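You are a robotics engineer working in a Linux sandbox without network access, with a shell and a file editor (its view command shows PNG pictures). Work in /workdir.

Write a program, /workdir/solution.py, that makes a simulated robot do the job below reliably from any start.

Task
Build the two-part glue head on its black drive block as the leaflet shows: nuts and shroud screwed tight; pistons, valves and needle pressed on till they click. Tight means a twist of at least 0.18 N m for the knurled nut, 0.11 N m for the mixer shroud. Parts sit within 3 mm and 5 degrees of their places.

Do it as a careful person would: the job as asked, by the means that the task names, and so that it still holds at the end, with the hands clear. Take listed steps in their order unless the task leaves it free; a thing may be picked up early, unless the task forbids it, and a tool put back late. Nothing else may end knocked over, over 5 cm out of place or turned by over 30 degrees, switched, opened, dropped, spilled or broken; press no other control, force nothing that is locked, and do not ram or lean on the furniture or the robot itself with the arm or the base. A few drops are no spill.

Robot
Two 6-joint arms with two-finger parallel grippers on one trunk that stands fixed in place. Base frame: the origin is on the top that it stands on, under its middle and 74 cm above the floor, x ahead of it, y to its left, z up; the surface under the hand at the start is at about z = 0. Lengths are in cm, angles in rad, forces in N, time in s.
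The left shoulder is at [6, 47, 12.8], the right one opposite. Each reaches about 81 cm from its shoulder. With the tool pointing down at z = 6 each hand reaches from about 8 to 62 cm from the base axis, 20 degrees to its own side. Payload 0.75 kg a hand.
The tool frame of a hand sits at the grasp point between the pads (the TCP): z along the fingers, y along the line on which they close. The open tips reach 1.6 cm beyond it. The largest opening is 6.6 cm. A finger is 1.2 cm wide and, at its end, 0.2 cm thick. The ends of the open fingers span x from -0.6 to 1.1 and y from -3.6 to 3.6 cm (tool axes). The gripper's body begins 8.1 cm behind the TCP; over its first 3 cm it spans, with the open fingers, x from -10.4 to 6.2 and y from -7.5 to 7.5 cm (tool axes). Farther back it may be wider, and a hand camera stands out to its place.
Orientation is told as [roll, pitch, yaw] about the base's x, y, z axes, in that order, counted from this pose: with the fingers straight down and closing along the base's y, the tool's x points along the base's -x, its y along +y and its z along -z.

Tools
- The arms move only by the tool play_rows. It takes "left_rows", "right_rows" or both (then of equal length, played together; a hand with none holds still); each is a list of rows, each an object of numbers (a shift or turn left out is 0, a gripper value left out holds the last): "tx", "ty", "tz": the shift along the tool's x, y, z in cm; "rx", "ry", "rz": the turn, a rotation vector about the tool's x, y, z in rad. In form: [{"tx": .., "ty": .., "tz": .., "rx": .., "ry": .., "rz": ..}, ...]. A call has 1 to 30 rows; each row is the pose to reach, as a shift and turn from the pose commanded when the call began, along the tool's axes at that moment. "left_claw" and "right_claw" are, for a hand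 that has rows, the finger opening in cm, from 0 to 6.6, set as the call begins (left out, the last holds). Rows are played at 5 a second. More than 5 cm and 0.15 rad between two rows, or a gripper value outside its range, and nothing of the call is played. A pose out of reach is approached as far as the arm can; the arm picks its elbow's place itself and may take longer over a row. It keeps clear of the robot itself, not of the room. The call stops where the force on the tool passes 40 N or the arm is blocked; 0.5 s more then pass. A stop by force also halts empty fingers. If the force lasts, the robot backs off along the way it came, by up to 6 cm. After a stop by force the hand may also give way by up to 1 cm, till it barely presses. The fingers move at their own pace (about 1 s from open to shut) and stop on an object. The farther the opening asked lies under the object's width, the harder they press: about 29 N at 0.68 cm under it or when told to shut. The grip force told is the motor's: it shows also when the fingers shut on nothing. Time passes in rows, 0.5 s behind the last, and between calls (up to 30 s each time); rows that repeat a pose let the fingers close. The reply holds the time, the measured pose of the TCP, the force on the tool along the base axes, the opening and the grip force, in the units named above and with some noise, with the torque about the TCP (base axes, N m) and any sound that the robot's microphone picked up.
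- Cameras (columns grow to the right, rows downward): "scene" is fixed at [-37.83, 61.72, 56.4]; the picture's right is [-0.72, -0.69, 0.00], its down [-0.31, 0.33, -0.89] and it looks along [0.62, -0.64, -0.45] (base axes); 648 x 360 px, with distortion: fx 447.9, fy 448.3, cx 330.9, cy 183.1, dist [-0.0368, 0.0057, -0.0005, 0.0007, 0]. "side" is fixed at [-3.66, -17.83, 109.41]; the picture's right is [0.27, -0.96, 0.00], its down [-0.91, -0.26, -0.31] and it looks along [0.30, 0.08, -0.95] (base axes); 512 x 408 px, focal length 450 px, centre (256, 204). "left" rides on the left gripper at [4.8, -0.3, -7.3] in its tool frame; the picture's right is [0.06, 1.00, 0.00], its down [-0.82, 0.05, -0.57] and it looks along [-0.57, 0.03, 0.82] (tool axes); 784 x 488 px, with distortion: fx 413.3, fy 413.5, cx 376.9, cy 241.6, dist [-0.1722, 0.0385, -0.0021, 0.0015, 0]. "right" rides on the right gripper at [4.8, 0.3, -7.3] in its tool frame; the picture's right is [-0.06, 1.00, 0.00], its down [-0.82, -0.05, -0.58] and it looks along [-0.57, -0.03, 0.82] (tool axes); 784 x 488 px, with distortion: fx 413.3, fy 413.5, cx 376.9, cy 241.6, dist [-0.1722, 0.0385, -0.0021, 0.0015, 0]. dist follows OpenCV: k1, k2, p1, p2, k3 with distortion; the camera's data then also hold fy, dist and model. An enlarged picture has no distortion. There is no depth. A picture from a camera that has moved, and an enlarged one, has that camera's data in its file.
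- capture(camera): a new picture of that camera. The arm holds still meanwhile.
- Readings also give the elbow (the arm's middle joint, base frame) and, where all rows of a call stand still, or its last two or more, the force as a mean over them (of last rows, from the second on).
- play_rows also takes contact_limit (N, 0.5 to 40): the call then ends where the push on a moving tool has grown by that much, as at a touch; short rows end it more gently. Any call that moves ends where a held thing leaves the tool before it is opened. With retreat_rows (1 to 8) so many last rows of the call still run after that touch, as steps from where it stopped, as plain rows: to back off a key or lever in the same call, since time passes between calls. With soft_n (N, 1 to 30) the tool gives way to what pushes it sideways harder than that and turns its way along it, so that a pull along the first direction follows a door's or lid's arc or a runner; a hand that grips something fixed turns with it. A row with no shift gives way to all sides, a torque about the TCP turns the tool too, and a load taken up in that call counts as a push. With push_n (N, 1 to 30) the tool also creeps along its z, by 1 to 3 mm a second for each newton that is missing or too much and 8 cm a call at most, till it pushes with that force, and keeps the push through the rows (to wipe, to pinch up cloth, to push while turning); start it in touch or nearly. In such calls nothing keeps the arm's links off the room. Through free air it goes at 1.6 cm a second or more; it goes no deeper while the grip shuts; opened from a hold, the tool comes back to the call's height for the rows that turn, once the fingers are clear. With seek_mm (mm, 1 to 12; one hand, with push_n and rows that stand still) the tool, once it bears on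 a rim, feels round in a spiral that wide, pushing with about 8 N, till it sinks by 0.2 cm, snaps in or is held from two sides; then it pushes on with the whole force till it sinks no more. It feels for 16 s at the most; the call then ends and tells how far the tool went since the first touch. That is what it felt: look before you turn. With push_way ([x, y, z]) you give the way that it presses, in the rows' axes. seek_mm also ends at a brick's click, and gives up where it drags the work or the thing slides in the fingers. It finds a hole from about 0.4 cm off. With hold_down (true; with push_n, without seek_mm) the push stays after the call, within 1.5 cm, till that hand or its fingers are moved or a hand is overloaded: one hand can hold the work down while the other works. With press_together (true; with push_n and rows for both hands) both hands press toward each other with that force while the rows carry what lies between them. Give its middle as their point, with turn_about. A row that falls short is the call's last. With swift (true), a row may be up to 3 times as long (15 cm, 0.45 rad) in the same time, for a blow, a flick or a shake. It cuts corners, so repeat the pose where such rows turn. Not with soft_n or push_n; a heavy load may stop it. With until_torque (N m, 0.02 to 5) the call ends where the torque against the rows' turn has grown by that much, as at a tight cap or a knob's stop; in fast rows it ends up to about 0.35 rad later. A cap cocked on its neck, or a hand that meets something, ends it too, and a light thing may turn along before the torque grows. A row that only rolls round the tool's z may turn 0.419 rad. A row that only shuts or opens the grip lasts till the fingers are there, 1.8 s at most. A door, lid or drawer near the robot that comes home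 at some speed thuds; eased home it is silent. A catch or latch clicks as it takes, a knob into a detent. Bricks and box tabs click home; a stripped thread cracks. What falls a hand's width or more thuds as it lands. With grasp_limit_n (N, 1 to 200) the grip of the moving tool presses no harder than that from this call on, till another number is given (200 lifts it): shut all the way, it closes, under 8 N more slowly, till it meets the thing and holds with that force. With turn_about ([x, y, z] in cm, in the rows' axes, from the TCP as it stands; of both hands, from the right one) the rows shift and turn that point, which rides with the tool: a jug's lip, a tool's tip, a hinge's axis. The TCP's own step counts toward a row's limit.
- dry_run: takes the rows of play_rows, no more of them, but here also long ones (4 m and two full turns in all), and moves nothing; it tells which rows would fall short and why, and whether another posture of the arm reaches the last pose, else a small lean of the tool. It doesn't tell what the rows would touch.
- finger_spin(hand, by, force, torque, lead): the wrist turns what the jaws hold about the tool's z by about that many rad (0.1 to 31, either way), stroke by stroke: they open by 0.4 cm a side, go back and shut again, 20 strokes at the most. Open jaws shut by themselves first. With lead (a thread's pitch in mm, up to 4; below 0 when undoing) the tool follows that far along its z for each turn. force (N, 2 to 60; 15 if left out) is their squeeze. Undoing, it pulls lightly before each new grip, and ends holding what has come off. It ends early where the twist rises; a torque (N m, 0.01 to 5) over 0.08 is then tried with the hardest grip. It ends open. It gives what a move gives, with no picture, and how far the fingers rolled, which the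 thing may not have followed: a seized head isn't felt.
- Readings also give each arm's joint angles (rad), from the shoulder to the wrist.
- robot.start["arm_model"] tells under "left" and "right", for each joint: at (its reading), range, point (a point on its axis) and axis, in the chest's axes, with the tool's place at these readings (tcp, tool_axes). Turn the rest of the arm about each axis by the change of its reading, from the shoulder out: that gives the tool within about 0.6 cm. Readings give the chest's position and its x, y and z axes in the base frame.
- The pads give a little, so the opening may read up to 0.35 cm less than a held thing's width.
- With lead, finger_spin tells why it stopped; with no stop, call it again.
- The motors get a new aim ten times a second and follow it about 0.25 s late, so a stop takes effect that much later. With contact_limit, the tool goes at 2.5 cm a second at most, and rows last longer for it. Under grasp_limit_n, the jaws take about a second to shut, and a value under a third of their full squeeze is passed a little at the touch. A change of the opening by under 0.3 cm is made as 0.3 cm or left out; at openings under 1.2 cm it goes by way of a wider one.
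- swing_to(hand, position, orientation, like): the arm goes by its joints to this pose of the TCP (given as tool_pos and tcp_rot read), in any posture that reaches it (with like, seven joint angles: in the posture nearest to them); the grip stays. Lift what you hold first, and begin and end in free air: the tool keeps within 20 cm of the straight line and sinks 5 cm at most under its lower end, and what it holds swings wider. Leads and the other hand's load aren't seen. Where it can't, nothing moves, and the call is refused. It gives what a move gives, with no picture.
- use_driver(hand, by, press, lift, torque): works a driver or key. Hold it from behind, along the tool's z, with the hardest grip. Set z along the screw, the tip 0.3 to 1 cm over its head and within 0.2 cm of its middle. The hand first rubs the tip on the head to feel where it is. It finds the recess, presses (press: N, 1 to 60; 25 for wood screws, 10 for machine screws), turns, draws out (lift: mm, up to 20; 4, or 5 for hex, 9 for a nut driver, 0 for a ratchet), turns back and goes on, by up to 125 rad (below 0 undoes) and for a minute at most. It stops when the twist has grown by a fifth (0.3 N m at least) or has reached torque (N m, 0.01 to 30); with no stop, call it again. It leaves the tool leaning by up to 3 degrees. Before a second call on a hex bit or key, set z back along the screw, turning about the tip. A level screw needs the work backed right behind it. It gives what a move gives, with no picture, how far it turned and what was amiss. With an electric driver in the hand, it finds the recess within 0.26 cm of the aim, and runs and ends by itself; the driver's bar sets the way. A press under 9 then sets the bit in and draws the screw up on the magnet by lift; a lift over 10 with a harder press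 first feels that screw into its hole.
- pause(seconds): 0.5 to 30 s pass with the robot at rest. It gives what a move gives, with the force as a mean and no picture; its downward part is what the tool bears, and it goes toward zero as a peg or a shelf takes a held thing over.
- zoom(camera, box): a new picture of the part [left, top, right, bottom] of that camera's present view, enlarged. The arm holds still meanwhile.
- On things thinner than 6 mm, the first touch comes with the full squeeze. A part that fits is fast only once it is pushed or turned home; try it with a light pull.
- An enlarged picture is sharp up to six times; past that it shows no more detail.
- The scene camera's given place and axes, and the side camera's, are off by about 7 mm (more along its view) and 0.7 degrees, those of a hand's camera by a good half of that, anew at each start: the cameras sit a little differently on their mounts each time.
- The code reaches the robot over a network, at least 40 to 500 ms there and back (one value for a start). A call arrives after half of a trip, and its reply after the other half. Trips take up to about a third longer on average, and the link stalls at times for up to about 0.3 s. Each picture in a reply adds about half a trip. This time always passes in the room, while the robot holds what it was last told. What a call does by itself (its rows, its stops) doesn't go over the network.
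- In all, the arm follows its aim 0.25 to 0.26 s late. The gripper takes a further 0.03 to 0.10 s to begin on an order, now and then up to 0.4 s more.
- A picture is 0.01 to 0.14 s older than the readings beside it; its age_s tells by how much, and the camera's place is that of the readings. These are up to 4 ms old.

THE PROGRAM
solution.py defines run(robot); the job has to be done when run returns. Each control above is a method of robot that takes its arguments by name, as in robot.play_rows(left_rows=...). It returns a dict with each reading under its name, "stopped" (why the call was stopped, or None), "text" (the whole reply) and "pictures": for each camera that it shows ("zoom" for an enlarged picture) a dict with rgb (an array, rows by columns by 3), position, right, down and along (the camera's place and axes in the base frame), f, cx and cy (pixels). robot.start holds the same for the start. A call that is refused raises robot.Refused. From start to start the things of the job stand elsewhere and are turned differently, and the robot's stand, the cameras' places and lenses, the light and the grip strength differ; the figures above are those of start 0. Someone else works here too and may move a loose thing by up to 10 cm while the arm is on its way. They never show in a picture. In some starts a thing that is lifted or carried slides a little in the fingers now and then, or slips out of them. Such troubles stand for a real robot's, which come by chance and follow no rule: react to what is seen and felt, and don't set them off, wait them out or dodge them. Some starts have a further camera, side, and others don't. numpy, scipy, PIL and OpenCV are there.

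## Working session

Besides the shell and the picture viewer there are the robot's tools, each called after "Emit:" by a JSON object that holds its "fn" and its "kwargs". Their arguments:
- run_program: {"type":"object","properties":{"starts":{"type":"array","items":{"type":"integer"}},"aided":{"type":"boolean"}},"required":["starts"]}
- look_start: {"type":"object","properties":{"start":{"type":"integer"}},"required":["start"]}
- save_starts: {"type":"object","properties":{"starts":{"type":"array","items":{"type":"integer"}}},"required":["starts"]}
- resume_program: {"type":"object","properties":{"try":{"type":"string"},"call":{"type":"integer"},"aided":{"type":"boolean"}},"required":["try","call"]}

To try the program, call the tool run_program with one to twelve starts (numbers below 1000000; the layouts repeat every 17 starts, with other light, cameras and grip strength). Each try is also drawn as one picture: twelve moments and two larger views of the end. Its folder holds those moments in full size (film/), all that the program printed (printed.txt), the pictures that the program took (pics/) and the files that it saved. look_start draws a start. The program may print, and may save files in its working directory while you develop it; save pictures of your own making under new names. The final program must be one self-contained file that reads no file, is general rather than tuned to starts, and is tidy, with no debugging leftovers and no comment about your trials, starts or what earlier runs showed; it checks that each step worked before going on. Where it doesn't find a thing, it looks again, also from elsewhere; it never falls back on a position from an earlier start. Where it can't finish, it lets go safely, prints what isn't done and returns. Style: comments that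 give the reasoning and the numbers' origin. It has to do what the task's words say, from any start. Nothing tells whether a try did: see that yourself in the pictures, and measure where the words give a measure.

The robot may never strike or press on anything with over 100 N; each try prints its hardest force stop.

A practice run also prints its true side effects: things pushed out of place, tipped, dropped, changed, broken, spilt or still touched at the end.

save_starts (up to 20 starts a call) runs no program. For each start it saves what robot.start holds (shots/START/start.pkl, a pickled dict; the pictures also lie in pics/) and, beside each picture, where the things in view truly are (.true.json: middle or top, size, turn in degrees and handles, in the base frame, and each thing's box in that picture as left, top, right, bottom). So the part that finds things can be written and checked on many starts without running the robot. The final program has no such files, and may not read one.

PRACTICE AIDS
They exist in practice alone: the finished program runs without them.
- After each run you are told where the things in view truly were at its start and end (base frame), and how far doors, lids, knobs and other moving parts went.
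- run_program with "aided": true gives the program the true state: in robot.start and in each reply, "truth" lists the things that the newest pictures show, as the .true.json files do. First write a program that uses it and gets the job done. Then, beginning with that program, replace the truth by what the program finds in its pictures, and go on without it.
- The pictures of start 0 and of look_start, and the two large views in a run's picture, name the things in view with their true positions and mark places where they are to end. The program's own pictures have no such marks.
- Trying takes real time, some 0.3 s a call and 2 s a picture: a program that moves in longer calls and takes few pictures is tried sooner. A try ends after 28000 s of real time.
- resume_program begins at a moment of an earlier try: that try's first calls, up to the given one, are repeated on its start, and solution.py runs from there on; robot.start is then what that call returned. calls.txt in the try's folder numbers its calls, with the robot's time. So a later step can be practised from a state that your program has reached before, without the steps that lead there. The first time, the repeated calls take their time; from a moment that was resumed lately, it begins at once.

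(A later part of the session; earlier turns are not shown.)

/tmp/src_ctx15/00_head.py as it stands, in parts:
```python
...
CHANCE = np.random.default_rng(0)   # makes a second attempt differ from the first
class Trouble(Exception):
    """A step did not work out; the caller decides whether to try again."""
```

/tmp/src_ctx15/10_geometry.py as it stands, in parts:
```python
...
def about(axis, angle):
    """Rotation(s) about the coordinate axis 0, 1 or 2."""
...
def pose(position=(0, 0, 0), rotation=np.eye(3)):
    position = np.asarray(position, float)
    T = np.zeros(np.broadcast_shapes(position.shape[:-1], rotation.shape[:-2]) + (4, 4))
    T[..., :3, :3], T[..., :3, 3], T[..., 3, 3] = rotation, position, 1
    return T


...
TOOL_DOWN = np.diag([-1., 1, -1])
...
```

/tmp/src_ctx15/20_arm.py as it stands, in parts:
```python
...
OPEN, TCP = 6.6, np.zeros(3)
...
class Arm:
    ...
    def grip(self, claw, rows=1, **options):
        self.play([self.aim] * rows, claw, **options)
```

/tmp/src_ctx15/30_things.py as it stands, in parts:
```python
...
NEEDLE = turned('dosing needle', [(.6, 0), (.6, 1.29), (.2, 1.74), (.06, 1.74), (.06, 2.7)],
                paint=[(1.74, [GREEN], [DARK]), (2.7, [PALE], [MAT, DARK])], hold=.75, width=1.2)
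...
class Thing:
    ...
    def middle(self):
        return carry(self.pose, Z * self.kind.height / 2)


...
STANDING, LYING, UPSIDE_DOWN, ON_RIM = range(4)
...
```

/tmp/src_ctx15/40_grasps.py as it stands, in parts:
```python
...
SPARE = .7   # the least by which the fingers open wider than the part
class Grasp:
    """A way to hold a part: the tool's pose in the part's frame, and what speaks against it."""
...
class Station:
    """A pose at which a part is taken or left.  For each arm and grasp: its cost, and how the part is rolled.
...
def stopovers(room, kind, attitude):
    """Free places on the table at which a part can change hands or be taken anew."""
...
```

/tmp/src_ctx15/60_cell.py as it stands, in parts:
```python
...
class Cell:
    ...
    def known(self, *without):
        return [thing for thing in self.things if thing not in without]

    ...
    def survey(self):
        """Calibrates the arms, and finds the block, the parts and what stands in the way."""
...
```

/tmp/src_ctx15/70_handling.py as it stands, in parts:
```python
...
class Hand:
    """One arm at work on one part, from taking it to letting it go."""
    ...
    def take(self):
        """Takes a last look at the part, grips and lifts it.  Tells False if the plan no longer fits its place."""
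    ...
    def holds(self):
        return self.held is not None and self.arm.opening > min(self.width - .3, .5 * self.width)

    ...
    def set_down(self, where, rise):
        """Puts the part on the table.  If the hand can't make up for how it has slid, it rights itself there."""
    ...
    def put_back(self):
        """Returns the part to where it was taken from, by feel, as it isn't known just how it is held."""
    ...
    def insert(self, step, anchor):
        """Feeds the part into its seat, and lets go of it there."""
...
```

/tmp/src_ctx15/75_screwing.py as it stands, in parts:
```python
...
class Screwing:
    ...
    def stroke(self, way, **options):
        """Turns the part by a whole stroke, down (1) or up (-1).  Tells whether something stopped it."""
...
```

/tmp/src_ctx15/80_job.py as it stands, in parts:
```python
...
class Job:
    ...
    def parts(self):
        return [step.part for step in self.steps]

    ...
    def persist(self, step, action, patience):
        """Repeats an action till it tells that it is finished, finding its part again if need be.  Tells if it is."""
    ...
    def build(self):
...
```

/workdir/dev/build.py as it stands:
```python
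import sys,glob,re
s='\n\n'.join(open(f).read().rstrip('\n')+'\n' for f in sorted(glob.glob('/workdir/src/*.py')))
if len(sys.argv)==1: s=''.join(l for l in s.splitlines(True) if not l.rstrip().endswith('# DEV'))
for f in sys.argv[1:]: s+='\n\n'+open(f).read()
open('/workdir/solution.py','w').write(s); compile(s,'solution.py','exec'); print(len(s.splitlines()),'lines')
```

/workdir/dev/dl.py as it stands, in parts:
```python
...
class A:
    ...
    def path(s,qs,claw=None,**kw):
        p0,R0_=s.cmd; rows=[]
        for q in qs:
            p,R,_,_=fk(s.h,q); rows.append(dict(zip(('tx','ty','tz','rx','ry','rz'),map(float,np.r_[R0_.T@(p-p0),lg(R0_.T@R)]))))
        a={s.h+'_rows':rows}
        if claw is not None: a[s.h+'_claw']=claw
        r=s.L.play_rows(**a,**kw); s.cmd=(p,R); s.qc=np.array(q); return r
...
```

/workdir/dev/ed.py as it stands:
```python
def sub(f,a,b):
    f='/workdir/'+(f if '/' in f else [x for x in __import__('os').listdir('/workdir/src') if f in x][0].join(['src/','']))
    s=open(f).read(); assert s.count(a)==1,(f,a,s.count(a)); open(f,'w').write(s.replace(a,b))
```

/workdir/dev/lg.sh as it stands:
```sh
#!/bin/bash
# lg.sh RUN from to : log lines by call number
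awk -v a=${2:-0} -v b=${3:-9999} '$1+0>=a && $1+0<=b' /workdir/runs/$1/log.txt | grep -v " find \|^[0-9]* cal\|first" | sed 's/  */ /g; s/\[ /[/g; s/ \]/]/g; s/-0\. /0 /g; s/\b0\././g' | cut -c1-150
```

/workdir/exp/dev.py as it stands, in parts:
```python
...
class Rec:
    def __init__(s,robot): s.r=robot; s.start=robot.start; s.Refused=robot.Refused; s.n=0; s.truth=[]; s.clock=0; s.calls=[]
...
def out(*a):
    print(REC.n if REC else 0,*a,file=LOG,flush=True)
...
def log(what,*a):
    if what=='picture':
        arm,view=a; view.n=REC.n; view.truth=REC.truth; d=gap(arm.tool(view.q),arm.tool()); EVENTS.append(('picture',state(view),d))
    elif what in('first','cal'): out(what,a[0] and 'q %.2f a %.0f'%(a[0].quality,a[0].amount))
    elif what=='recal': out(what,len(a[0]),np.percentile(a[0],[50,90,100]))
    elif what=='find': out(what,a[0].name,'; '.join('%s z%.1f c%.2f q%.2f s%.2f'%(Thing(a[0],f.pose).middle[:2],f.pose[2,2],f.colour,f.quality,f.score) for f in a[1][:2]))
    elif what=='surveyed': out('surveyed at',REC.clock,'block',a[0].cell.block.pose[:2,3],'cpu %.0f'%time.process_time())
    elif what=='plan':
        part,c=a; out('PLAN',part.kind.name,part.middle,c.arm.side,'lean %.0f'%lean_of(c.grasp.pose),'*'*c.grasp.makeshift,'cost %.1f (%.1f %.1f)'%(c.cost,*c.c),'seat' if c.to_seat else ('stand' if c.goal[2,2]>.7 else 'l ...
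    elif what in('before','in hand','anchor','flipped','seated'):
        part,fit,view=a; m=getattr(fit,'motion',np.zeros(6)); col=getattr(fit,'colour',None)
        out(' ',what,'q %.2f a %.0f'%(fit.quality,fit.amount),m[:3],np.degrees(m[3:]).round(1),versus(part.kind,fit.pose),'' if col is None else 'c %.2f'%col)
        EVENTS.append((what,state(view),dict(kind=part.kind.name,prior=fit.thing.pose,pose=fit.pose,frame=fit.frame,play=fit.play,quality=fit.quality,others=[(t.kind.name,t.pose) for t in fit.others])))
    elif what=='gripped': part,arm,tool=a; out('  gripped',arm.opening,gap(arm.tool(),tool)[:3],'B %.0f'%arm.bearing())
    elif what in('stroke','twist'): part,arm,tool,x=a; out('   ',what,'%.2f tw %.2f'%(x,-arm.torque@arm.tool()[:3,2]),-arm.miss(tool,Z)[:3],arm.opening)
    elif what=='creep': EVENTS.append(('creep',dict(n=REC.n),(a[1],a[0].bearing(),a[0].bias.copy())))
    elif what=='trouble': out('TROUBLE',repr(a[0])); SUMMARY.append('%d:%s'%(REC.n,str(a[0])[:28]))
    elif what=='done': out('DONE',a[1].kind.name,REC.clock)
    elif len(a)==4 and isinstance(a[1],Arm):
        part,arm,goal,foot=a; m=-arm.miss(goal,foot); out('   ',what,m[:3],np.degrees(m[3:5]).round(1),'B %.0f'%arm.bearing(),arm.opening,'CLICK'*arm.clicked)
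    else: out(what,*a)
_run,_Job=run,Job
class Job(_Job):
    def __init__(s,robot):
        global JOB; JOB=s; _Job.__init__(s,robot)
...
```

```bash
cd /workdir; cat > /tmp/e2.py <<'EOF'
import sys; sys.path.insert(0,'/workdir/dev')
from ed import sub
sub('40_grasps', """    by_ends = kind is not NEEDLE and kind.height + SPARE < OPEN

    def grasp(draw):
        hold, skew, lean, across, along, side, way = draw
        hold, skew, width = first + hold * (last - first), skew - .5, max(kind.width, kind.foot)
        if by_ends and way > .7:
            hold, skew, width = kind.height / 2, skew / 2 + np.pi / 2, kind.height
        frame = about(0, skew) @ about(1, (.6 + 1.95 * lean) * (1 if side > .5 else -1))
        askew = min(abs(skew), abs(skew - np.pi / 2))
        return Grasp(frame, hold, [.65 * across - .05, 0, 1 + .35 * along], width + 1.6 * askew, 1 + 2 * askew, True)
""", """
    def grasp(draw):
        hold, skew, lean, across, along, side, way = draw
        hold, skew, width = first + hold * (last - first), skew - .5, max(kind.width, kind.foot)
        by_ends = way > .7 and kind.height + SPARE < OPEN
        if by_ends:
            hold, skew, width = kind.height / 2, skew / 2 + np.pi / 2, kind.height
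        frame = about(0, skew) @ about(1, (.6 + 1.95 * lean) * (1 if side > .5 else -1))
        askew = min(abs(skew), abs(skew - np.pi / 2))
        delicate = by_ends and kind is NEEDLE   # its tip is pinched lightly, and only if nothing else will do
        return Grasp(frame, hold, [.65 * across - .05, 0, 1 + .35 * along], width + 1.6 * askew,
                     1 + 2 * askew + 6 * delicate, True, 8 if delicate else FULL_GRIP)
""")
sub('40_grasps', """    def __init__(self, frame, hold, pinch, width, cost, makeshift=False):
        R = frame @ TOOL_DOWN
        self.pose = pose(Z * hold - R @ pinch, R)
        self.hold, self.width, self.cost, self.makeshift = hold, width, cost, makeshift
""", """    def __init__(self, frame, hold, pinch, width, cost, makeshift=False, squeeze=FULL_GRIP):
        R = frame @ TOOL_DOWN
        self.pose = pose(Z * hold - R @ pinch, R)
        self.hold, self.width, self.cost, self.makeshift, self.squeeze = hold, width, cost, makeshift, squeeze
""")
sub('20_arm', """OPEN, TCP = 6.6, np.zeros(3)
""", """OPEN, TCP = 6.6, np.zeros(3)
FULL_GRIP = 200   # the grasp limit that lifts any earlier one
""")
sub('70_handling', "arm.grip(0, 5, grasp_limit_n=200)", "arm.grip(0, 5, grasp_limit_n=plan.grasp.squeeze)")
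sub('75_screwing', "arm.grip(0, 5, grasp_limit_n=200)", "arm.grip(0, 5, grasp_limit_n=FULL_GRIP)")
sub('75_screwing', "self.stroke(-1, grasp_limit_n=200)", "self.stroke(-1, grasp_limit_n=FULL_GRIP)")
sub('80_job', """        self.why = 'it does not stay where it is put'   # the last trouble
""", "")
sub('80_job', """class Job:
""", """def report(step, why):
    print(f'Setback with the {step.kind.name}: {why}.')


class Job:
""")
sub('80_job', """            except Trouble:
                log('trouble', sys.exc_info()[1])  # DEV
""", """            except Trouble as why:
                log('trouble', why)  # DEV
""")
sub('80_job', """                elif attempt:
                    raise
        raise Trouble('it does not go in')
""", """                elif attempt:
                    raise
                report(step, why)
        raise Trouble('it does not go in')
""")
sub('80_job', """                step.part.troubles, lost, self.why = step.part.troubles + 1, lost or isinstance(why, Lost), why
""", """                report(step, why)
                step.part.troubles, lost = step.part.troubles + 1, lost or isinstance(why, Lost)
""")
sub('80_job', "raise Trouble(f'{step.kind.name}: {self.why}')", "raise Trouble(f'the {step.kind.name} could not be built in')")
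sub('80_job', """        job.build()
    except""", """        job.build()
        print('The glue head is built.')
    except""")
EOF
python3 /tmp/e2.py; cat > exp/byends.py <<'EOF'
# experiment: the needle is moved twice by its ends
_mk=makeshift_grasps; _proper=proper_grasps
def _build(self):
    cell=self.cell; cell.survey()
    for step in self.steps:
        step.part=max((t for t in cell.known(*self.parts()) if t.kind is step.kind),key=lambda t:t.middle[1])
    log('surveyed',self); step=self.steps[-1]; part=step.part
    for k in range(3):
        def act():
            room=cell.room(part); gs=[]
            for _ in range(60):
                skew=CHANCE.uniform(-.2,.2)
                gs.append(Grasp(about(0,np.pi/2+skew)@about(1,CHANCE.uniform(.9,2.2)*CHANCE.choice([-1,1])),1.35,[CHANCE.uniform(0,.6),0,CHANCE.uniform(1,1.35)],2.7+1.6*abs(skew),1,True,8))
            a=Station(cell.arms,room,gs,NEEDLE,part.pose,whim=2.); places=stopovers(room,NEEDLE,LYING); best=None
            for w in places:
                b=Station(cell.arms,room,gs,NEEDLE,w); c=a.costs+b.costs+CHANCE.random()
                if best is None or c.min()<best[0]: best=c.min(),np.unravel_index(c.argmin(),c.shape),b
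            class P: pass
            p=P(); (i,g),b=best[1:]; p.arm,p.grasp,p.start,p.goal,p.lift,p.rise,p.cost,p.to_seat,p.c=cell.arms[i],gs[g],a.rolled[i,g],b.rolled[i,g],a.rise,b.rise,best[0],False,(0,0)
            log('plan',part,p); out('tool z',(p.start@p.grasp.pose)[:3,2],'width',p.grasp.width)
            h=Hand(cell,part,p)
            if not h.take(): return False
            try: h.set_down(p.goal,p.rise)
            except Trouble:
                if h.holds(): h.put_back()
                raise
            return True
        self.persist(step,act,3)
_Job.build=_build
EOF
python3 dev/build.py exp/dev.py exp/byends.py; cd dev; for s in 26 122 438 758; do OMP_NUM_THREADS=1 python3 synth2.py $s $((s+1)) needle; done
```

```text
2300 lines
   26 dosing needle block [14.5 -8. ] [ 9.3 -3.4] head -67
dosing needle fail 1 of 1, makeshift 1
dosing needle fail 0 of 1, makeshift 1
dosing needle fail 0 of 1, makeshift 1
   758 dosing needle block [19.5  1.3] [  0.5 -34.1] head -85
dosing needle fail 1 of 1, makeshift 1
```

Emit:
{"fn": "run_program", "kwargs": {"starts": [1,2,5,9], "aided": true}}

```text
start 1: the program ran to its end; ended at 231 s after 128 calls; force stops 0; side effects: none; picture: runs/047_start1/film.png
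truly, at the start (base frame, cm): resin barrel middle [24.3, 27.1, 2.5], turned 97.0 degrees; hardener barrel middle [27.6, -9.9, 2.5], turned -47.0 degrees; manifold middle [36.1, 24.6, 3.0], turned -119.0 degrees; mixer tube middle [16.4, 0.7, 3.4], turned 49.0 degrees; large piston middle [37.3, 3.2, 0.9], turned 49.0 degrees; small piston middle [21.5, -24.3, 0.9], turned -148.0 degrees; knurled nut middle [13.5, 18.4, 1.1], turned 78.0 degrees; check valve middle [37.5, -28.0, 0.7], turned -54.0 degrees; knurled nut middle [13.3, -29.0, 1.1], turned -14.0 degrees; check valve middle [9.0, 2.0, 0.7], turned 77.0 degrees; mixer shroud middle [21.8, -13.3, 1.4], turned 55.0 degrees; dosing needle middle [39.3, 9.0, 0.6], turned -179.0 degrees; push fitting middle [57.1, -45.4, 1.8], turned -92.0 degrees; push fitting middle [57.1, -40.3, 1.8], turned -89.0 degrees; leaflet middle [54.3, 7.5, 13.3], turned -94.0 degrees; push fitting middle [57.1, -35.3, 1.8], turned -94.0 degrees
truly, at the end (base frame, cm): resin barrel middle [24.3, 27.1, 2.5], turned 97.0 degrees; hardener barrel middle [27.6, -9.9, 2.5], turned -47.0 degrees; manifold middle [36.1, 24.6, 3.0], turned -119.0 degrees; mixer tube middle [16.4, 0.7, 3.4], turned 49.0 degrees; large piston middle [37.3, 3.2, 0.9], turned 49.0 degrees; small piston middle [21.5, -24.3, 0.9], turned -148.0 degrees; knurled nut middle [13.5, 18.4, 1.1], turned 78.0 degrees; check valve middle [37.5, -28.0, 0.7], turned -54.0 degrees; knurled nut middle [13.3, -29.0, 1.1], turned -14.0 degrees; check valve middle [9.0, 2.0, 0.7], turned 77.0 degrees; mixer shroud middle [21.8, -13.3, 1.4], turned 55.0 degrees; dosing needle middle [26.3, -31.4, 0.6], turned 94.0 degrees; push fitting middle [57.1, -40.3, 1.8], turned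 -89.0 degrees; push fitting middle [57.1, -45.4, 1.8], turned -92.0 degrees; push fitting middle [57.1, -35.3, 1.8], turned -94.0 degrees; peg board middle [35.0, -14.5, 0.9], turned -90.0 degrees
The glue head is built.
done 0 calls 128 cpu 51

start 2: the program ran to its end; ended at 335 s after 154 calls; force stops 0; side effects: none; picture: runs/047_start2/film.png
truly, at the start (base frame, cm): resin barrel middle [22.4, 39.5, 2.5], turned -178.0 degrees; hardener barrel middle [23.4, -16.4, 2.5], turned 121.0 degrees; manifold middle [29.1, 19.8, 3.0], turned -92.0 degrees; mixer tube middle [13.0, -18.7, 3.4], turned -12.0 degrees; large piston middle [12.3, 36.8, 0.9], turned -11.0 degrees; small piston middle [14.4, 23.5, 0.9], turned -82.0 degrees; knurled nut middle [0.4, 26.7, 1.1], turned 15.0 degrees; check valve middle [23.3, -24.5, 0.7], turned 109.0 degrees; knurled nut middle [6.0, -31.6, 1.1], turned 118.0 degrees; check valve middle [13.6, 8.4, 0.7], turned -157.0 degrees; mixer shroud middle [26.7, 0.4, 1.4], turned 71.0 degrees; dosing needle middle [33.0, -2.0, 0.6], turned -102.0 degrees; push fitting middle [52.1, -45.3, 1.8], turned -89.0 degrees; push fitting middle [52.1, -50.4, 1.8], turned -92.0 degrees; leaflet middle [49.0, 9.8, 13.3], turned -97.0 degrees; push fitting middle [52.1, -40.3, 1.8], turned -94.0 degrees
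truly, at the end (base frame, cm): resin barrel middle [22.4, 39.5, 2.5], turned -178.0 degrees; hardener barrel middle [23.4, -16.4, 2.5], turned 121.0 degrees; manifold middle [29.1, 19.8, 3.0], turned -92.0 degrees; mixer tube middle [13.0, -18.7, 3.4], turned -12.0 degrees; large piston middle [12.3, 36.8, 0.9], turned -11.0 degrees; small piston middle [14.4, 23.5, 0.9], turned -82.0 degrees; knurled nut middle [0.4, 26.7, 1.1], turned 15.0 degrees; check valve middle [23.3, -24.5, 0.7], turned 109.0 degrees; knurled nut middle [6.0, -31.6, 1.1], turned 118.0 degrees; check valve middle [13.6, 8.4, 0.7], turned -157.0 degrees; mixer shroud middle [26.7, 0.4, 1.4], turned 71.0 degrees; dosing needle middle [15.3, -27.3, 0.6], turned 35.0 degrees; push fitting middle [52.1, -40.3, 1.8], turned -94.0 degrees; push fitting middle [52.1, -45.3, 1.8], turned -89.0 degrees; push fitting middle [52.1, -50.4, 1.8], turned -92.0 degrees; spare fitting bin middle [54.0, -45.0, 3.5], turned -88.0 degrees
Setback with the dosing needle: it is not seen in the fingers.
Setback with the dosing needle: the hand met something.
The glue head is built.
done 0 calls 154 cpu 63 89:it is not seen in the finger|99:the hand met something

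start 5: the program ran to its end; ended at 404 s after 249 calls; force stops 0; side effects: none; picture: runs/047_start5/film.png
truly, at the start (base frame, cm): resin barrel middle [5.9, 21.3, 2.5], turned 38.0 degrees; hardener barrel middle [12.2, -18.4, 2.5], turned 14.0 degrees; manifold middle [26.8, 34.4, 3.0], turned -75.0 degrees; mixer tube middle [34.5, 27.4, 3.4], turned 147.0 degrees; large piston middle [15.5, 8.2, 0.9], turned -49.0 degrees; small piston middle [33.5, -7.2, 0.9], turned -23.0 degrees; knurled nut middle [32.7, 21.8, 1.1], turned 138.0 degrees; check valve middle [13.5, 1.0, 0.7], turned -47.0 degrees; knurled nut middle [33.2, -19.4, 1.1], turned -28.0 degrees; check valve middle [18.2, -5.7, 0.7], turned 118.0 degrees; mixer shroud middle [30.9, -28.2, 1.4], turned 23.0 degrees; dosing needle middle [35.1, 10.5, 0.6], turned 42.0 degrees; push fitting middle [57.1, -45.4, 1.8], turned -92.0 degrees; push fitting middle [57.1, -40.3, 1.8], turned -89.0 degrees; push fitting middle [57.1, -35.3, 1.8], turned -94.0 degrees; spare fitting bin middle [59.0, -40.0, 3.5], turned -88.0 degrees
truly, at the end (base frame, cm): resin barrel middle [5.9, 21.3, 2.5], turned 38.0 degrees; hardener barrel middle [12.2, -18.4, 2.5], turned 14.0 degrees; manifold middle [26.8, 34.4, 3.0], turned -75.0 degrees; mixer tube middle [34.5, 27.4, 3.4], turned 147.0 degrees; large piston middle [15.5, 8.2, 0.9], turned -49.0 degrees; small piston middle [33.5, -7.2, 0.9], turned -23.0 degrees; knurled nut middle [32.7, 21.8, 1.1], turned 138.0 degrees; check valve middle [13.5, 1.0, 0.7], turned -47.0 degrees; knurled nut middle [33.2, -19.4, 1.1], turned -28.0 degrees; check valve middle [18.2, -5.7, 0.7], turned 118.0 degrees; mixer shroud middle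 [30.9, -28.2, 1.4], turned 23.0 degrees; dosing needle middle [18.8, 27.5, 0.6], turned 141.0 degrees; peg board middle [26.2, -17.1, 0.9], turned -92.0 degrees; push fitting middle [57.1, -40.3, 1.8], turned -89.0 degrees; push fitting middle [57.1, -45.4, 1.8], turned -92.0 degrees; push fitting middle [57.1, -35.3, 1.8], turned -94.0 degrees
Setback with the dosing needle: it is not seen in the fingers.
Setback with the dosing needle: it is not seen in the fingers.
Setback with the dosing needle: the hand met something.
Setback with the dosing needle: it is not where it was.
Setback with the dosing needle: it is not where it was.
Setback with the dosing needle: it is not seen in the fingers.
Setback with the dosing needle: it is not seen in the fingers.
Setback with the dosing needle: it is not seen in the fingers.
The glue head is built.
done 0 calls 249 cpu 87 91:it is not seen in the finger|119:it is not seen in the finger|129:the hand met something|131:it is not where it was|133:it is not where it was|182:it is not seen in the finger|204:it is not seen in the finger|228:it is not seen in the finger

start 9: the program ran to its end; ended at 369 s after 194 calls; force stops 0; side effects: none; picture: runs/047_start9/film.png
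truly, at the start (base frame, cm): resin barrel middle [4.5, 24.7, 2.5], turned -27.0 degrees; hardener barrel middle [29.7, 0.7, 2.5], turned 169.0 degrees; manifold middle [31.3, 11.9, 3.0], turned 73.0 degrees; mixer tube middle [16.3, -26.8, 3.4], turned 67.0 degrees; large piston middle [18.6, 25.9, 0.9], turned -33.0 degrees; small piston middle [11.5, -7.6, 0.9], turned -11.0 degrees; knurled nut middle [24.9, 24.3, 1.1], turned -56.0 degrees; check valve middle [14.9, -19.2, 0.7], turned 30.0 degrees; knurled nut middle [23.3, -18.8, 1.1], turned 132.0 degrees; check valve middle [2.0, -27.2, 0.7], turned -143.0 degrees; mixer shroud middle [22.5, -9.4, 1.7], turned -20.0 degrees; dosing needle middle [23.0, -23.3, 0.6], turned 155.0 degrees; peg board middle [30.0, -19.5, 0.9], turned -90.0 degrees; leaflet middle [50.2, -6.1, 13.3], turned -94.0 degrees; push fitting middle [52.1, -40.3, 1.8], turned -94.0 degrees; push fitting middle [55.8, -39.8, 1.8], turned -85.0 degrees
truly, at the end (base frame, cm): resin barrel middle [4.5, 24.7, 2.5], turned -27.0 degrees; hardener barrel middle [29.7, 0.7, 2.5], turned 169.0 degrees; manifold middle [31.3, 11.9, 3.0], turned 73.0 degrees; mixer tube middle [16.3, -26.8, 3.4], turned 67.0 degrees; large piston middle [18.6, 25.9, 0.9], turned -33.0 degrees; small piston middle [11.5, -7.6, 0.9], turned -11.0 degrees; knurled nut middle [24.9, 24.3, 1.1], turned -56.0 degrees; check valve middle [14.9, -19.2, 0.7], turned 30.0 degrees; knurled nut middle [18.0, -15.4, 1.1], turned 133.0 degrees; check valve middle [2.0, -27.2, 0.7], turned -143.0 degrees; mixer shroud middle [22.5, -9.4, 1.7], turned -20.0 degrees; dosing needle middle [30.2, -36.1, 0.6], turned -174.0 degrees; push fitting middle [52.1, -40.3, 1.8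], turned -94.0 degrees; push fitting middle [52.1, -45.3, 1.8], turned -89.0 degrees; push fitting middle [52.1, -50.4, 1.8], turned -92.0 degrees; spare fitting bin middle [54.0, -45.0, 3.5], turned -88.0 degrees
Setback with the dosing needle: it is not seen in the fingers.
Setback with the dosing needle: the hand met something.
Setback with the dosing needle: it is not seen in the fingers.
Setback with the dosing needle: it is not where it was.
Setback with the dosing needle: it is not seen in the fingers.
Setback with the dosing needle: it is not where it was.
The glue head is built.
done 0 calls 194 cpu 73 88:it is not seen in the finger|116:the hand met something|164:it is not seen in the finger|166:it is not where it was|191:it is not seen in the finger|193:it is not where it was
```

```bash
cd /workdir; for s in 2 5 9; do bash dev/lg.sh 047_start$s 75 250 | cut -c1-150 | grep -v "^[0-9]* find" | head -42; echo; done
```

```text
77 in hand q .29 a 30 [-.39 .14 -.19] [.4 0 -.3] err [-.33 .02 .16] tilt 90/102 
79 in hand q .20 a 31 [-.43 -.03 -.08] [.1 0 -.2] err [-.52 -.01 .06] tilt 90/101 
89 TROUBLE Trouble('it is not seen in the fingers')
89 PLAN dosing needle [32.43 -1.89 .73] left lean -90 * cost 3.1 (.0 .0) ('lay', array([31.15, 6.]))
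89 tool z [.39 -.04 -.92] width 2.7121795407951543
91 before q .74 a 35 [.15 -.18 .14] [. .4 -6.6] err [-.28 .09 .27] tilt 88/90 
98 gripped 1.29 [-.11 -.02 .32] B -7
99 ! stopped in row 1 (left hand): the held thing left the tool; the commanded pose is now the measured one
99 TROUBLE Trouble('the hand met something')
99 PLAN dosing needle [32.63 -1.78 .87] left lean 89 * cost 2.4 (.0 .0) ('lay', array([33.17, 4.83]))
99 tool z [.21 -.06 -.98] width 2.8908347933339313
101 LEANING .38632985223290095 .7434921909411419
101 before q .74 a 36 [.18 .22 -.1] [-2.1 2.9 -2.] err [-.2 .12 .26] tilt 90/90 
101 PLAN dosing needle [33.41 -1.76 .86] right lean 90 * cost 2.6 (.0 .0) ('lay', array([23.35, -34.5]))
101 tool z [.07 -.05 -1.] width 2.820793911584745
104 before q .74 a 34 [.08 -.06 -.04] [. -1. 1.] err [-.11 .16 .22] tilt 89/90 
109 gripped 2.69 [.1 -.01 -.31] B -3
112 in hand q .65 a 41 [-.05 .09 .05] [1.2 0 -1.8] err [-.13 .12 -.06] tilt 92/92 
118 PLAN dosing needle [22. -34.5 .6] right lean -90 * cost 3.4 (.0 .0) ('lay', array([13.15, -27.]))
118 tool z [0 -.05 -1.] width 2.71575131169348
120 before q .74 a 35 [-.09 .13 .11] [0 .8 .7] err [-.06 .05 .11] tilt 91/90 
124 gripped 2.69 [-.09 -.02 .05] B -3
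127 in hand q .56 a 42 [-.03 .06 -.08] [-1.3 0 1.6] err [.02 .05 -.08] tilt 89/86 
133 PLAN dosing needle [14.5 -27. .6] right lean -89 * cost 3.5 (.0 .0) ('lay', array([15.17, -28.17]))
133 tool z [-.01 .1 -.99] width 2.850620699710141
135 before q .77 a 34 [.04 -.47 .13] [. -1.1 1.2] err [.14 .05 .13] tilt 89/90 
142 gripped 2.69 [-.03 -.13 -.14] B -3
145 in hand q .58 a 42 [.08 .09 .12] [-.6 0 1.7] err [.05 .13 -.03] tilt 89/91 

76 gripped 1.78 [-.16 .01 -.13] B -3
79 in hand q .37 a 30 [-.15 .03 -.03] [.1 0 -.2] err [-.54 .2 .04] tilt 90/91 
81 in hand q .37 a 30 [-.16 .03 -.02] [.1 0 -.3] err [-.48 .16 .05] tilt 90/92 
91 TROUBLE Trouble('it is not seen in the fingers')
91 PLAN dosing needle [35.4 9.61 .7] left lean 95 * cost 4.2 (.0 .0) ('lay', array([20.35, 24.]))
91 tool z [.15 -.3 -.94] width 2.9947458434191834
94 before q .75 a 32 [.41 -.1 .02] [. . 10.3] err [-.03 -.04 .12] tilt 90/90 
94 PLAN dosing needle [35.02 9.43 .72] left lean -92 * cost 3.3 (.0 .0) ('lay', array([19.68, 28.17]))
94 tool z [-.16 .1 -.98] width 2.9546878545642645
97 before q .75 a 36 [. .11 .02] [. .1 -.9] err [.05 -.11 .13] tilt 91/90 
105 gripped 1.74 [.02 -.12 -.18] B -0
108 in hand q .35 a 28 [.04 .08 -.05] [.1 . -.2] err [.31 .15 .11] tilt 90/96 
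110 in hand q .34 a 28 [.04 .08 -.07] [. . -.] err [.36 .19 .16] tilt 90/97 
119 TROUBLE Trouble('it is not seen in the fingers')
119 PLAN dosing needle [35.1 9.36 .73] left lean 92 * cost 3.9 (.0 .0) ('lay', array([17.65, 27.]))
119 tool z [.27 -.26 -.93] width 2.7889580194989563
121 before q .76 a 32 [.27 .02 .02] [. -.1 4.9] err [-.01 -.03 .16] tilt 90/90 
128 ! stopped in row 4 (left hand): the held thing left the tool; the commanded pose is now the measured one
128 gripped 1.7 [.05 -.18 -.11] B -2
129 ! stopped in row 2 (left hand): the held thing left the tool; the commanded pose is now the measured one
129 TROUBLE Trouble('the hand met something')
129 PLAN dosing needle [34.94 9.14 .76] left lean 90 * cost 3.3 (.0 .0) ('lay', array([36.33, -1.17]))
129 tool z [-.1 .09 -.99] width 2.7343066786427053
131 before q .10 a 36 [.04 -.28 .02] [0 0 -1.6] err [-.64 1.1 .18] tilt 90/90 
131 TROUBLE Lost('it is not where it was')
131 PLAN dosing needle [34.94 9.14 .76] left lean -90 * cost 3.8 (.0 .0) ('lay', array([18.32, 22.83]))
131 tool z [-.17 .12 -.98] width 2.76766501015109
133 before q .10 a 36 [.14 -.26 .04] [0 -.1 .4] err [-.68 1.01 .2] tilt 90/90 
133 TROUBLE Lost('it is not where it was')
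137 PLAN dosing needle [35.32 8.07 .6] left lean -91 * cost 3.8 (.0 .0) ('lay', array([17.65, 24.]))
137 tool z [-.08 .05 -1.] width 2.8661958724042873
139 before q .74 a 35 [-.02 .08 .08] [0 -.5 -.3] err [.07 -.13 .08] tilt 90/90 
151 gripped 2.7 [-.04 -.02 -.04] B -2
154 in hand q .45 a 42 [-.16 .06 .02] [-.9 . 2.1] err [-.01 -.01 .08] tilt 89/90 
161 PLAN dosing needle [19. 24. .6] left lean 90 * cost 3.7 (.0 .0) ('lay', array([18.32, 25.83]))
161 tool z [-.01 .11 -.99] width 2.8211406303534283
163 before q .75 a 32 [-.02 -.11 .08] [0 -1.2 -.5] err [.08 -.08 .08] tilt 89/90 
167 gripped 1.74 [-.07 -.02 .02] B 2
170 in hand q .30 a 30 [-.14 .04 -.01] [-.1 0 -.2] err [-.29 -.39 -.09] tilt 90/93 
172 in hand q .31 a 30 [-.14 .04 -.01] [. 0 -.4] err [-.24 -.39 -.08] tilt 90/93 
182 TROUBLE Trouble('it is not seen in the fingers')
182 PLAN dosing needle [18.99 23.89 .68] left lean 92 * cost 3.0 (.0 .0) ('lay', array([17.65, 27.]))

76 in hand q .28 a 31 [-.07 .03 .07] [0 . -.2] err [.09 -.18 .09] tilt 90/92 
78 in hand q .30 a 31 [-.02 .03 -.08] [.2 . -.3] err [.14 -.26 .23] tilt 90/92 
88 TROUBLE Trouble('it is not seen in the fingers')
88 PLAN dosing needle [23.21 -23.27 .75] right lean -90 * cost 2.8 (.0 .0) ('lay', array([22.82, -35.67]))
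88 tool z [.03 -.01 -1.] width 2.9586263877677297
90 before q .72 a 37 [.42 -.04 .05] [0 .2 1.] err [.05 .24 .2] tilt 89/90 
99 gripped 2.7 [-.04 -.11 -.26] B -1
102 in hand q .53 a 43 [.03 .09 .29] [-1.4 .9 3.9] err [.03 .2 -.19] tilt 89/92 
108 PLAN dosing needle [23.5 -34.5 .6] right lean -91 * cost 3.3 (.0 .0) ('lay', array([32.65, -4.5]))
108 tool z [.18 -.06 -.98] width 2.804416844160524
110 before q .70 a 39 [-.21 .01 .12] [0 -1.1 -1.8] err [-.03 .23 .12] tilt 89/90 
115 gripped 2.66 [-.01 .08 -.03] B 1
116 ! stopped in row 2 (right hand): the held thing left the tool; the commanded pose is now the measured one
116 TROUBLE Trouble('the hand met something')
116 PLAN dosing needle [23.42 -34.69 .72] right lean 91 * cost 3.4 (.0 .0) ('lay', array([22.68, -34.17]))
116 tool z [-.09 .07 -.99] width 2.836583631318242
118 before q .69 a 36 [-.11 .18 .03] [. -.2 2.6] err [-.04 .2 .15] tilt 89/90 
124 gripped 2.66 [.03 -.08 -.12] B -2
127 in hand q .54 a 43 [-.07 .06 -.03] [-.2 0 .2] err [-.15 .17 .15] tilt 90/91 
134 PLAN dosing needle [22. -33. .6] right lean 90 * cost 3.1 (.0 .0) ('lay', array([35.35, -4.5]))
134 tool z [-.06 -.03 -1.] width 2.7141186145207237
136 before q .70 a 38 [-.07 .05 .12] [. .5 -1.1] err [-.07 .14 .12] tilt 90/90 
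140 gripped 1.78 [-.08 -.07 -.02] B 0
143 in hand q .24 a 34 [-.09 .04 .01] [.2 0 -.1] err [.37 .03 .02] tilt 90/94 
145 in hand q .23 a 34 [-.09 .04 .02] [.3 0 -.4] err [.36 .02 -.03] tilt 91/94 
146 ! stopped in row 11 (right hand): the held thing left the tool; the commanded pose is now the measured one
164 TROUBLE Trouble('it is not seen in the fingers')
164 PLAN dosing needle [22.13 -32.82 .61] right lean 90 * cost 3.3 (.0 .0) ('lay', array([34.67, -5.67]))
164 tool z [-.03 -.02 -1.] width 3.0079986420241123
166 before q .00 a 36 [-.06 .02 .] [. 0 .2] err [-7.73 3.82 .01] tilt 91/90 
166 TROUBLE Lost('it is not where it was')
170 PLAN dosing needle [29.79 -36.51 .58] right lean 90 * cost 2.8 (.0 .0) ('lay', array([22.82, -35.67]))
170 tool z [-.01 -.01 -1.] width 2.9309794061310623
172 before q .72 a 37 [.02 .05 .13] [0 -.2 -.3] err [-.13 .19 .11] tilt 90/90 
176 gripped 1.74 [.03 -.1 .07] B 0
179 in hand q .17 a 29 [-.01 .08 -.04] [0 . .3] err [-.68 .14 .03] tilt 90/90 
181 in hand q .26 a 29 [-.34 .07 -.03] [-.1 . .3] err [-.4 -.01 -.07] tilt 90/91 
191 TROUBLE Trouble('it is not seen in the fingers')
191 PLAN dosing needle [29.73 -36.52 .71] right lean 91 * cost 2.9 (.0 .0) ('lay', array([24.85, -34.5]))
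191 tool z [-.18 -.05 -.98] width 2.8928807416754556
193 FLIPPED .17245845146100006 .2693347687046034
193 before q .27 a 36 [-.31 .32 .1] [. .6 -14.1] err [-.01 -1.13 .2] tilt 91/90 
```

```bash
cd /workdir; cp src/80_job.py /tmp/80_new.py; cp /tmp/src_ctx15/*.py src/; cp /tmp/80_new.py src/80_job.py; python3 dev/build.py; diff dev/final_v2.py solution.py; cp solution.py dev/final_v3.py
```

```text
2175 lines
1992a1993,1996
> def report(step, why):
>     print(f'Setback with the {step.kind.name}: {why}.')
> 
> 
1996d1999
<         self.why = 'it does not stay where it is put'   # the last trouble
2069c2072
<             except Trouble:
---
>             except Trouble as why:
2077a2081
>                 report(step, why)
2139c2143,2144
<                 step.part.troubles, lost, self.why = step.part.troubles + 1, lost or isinstance(why, Lost), why
---
>                 report(step, why)
>                 step.part.troubles, lost = step.part.troubles + 1, lost or isinstance(why, Lost)
2154c2159
<                 raise Trouble(f'{step.kind.name}: {self.why}')
---
>                 raise Trouble(f'the {step.kind.name} could not be built in')
2161a2167
>         print('The glue head is built.')
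```

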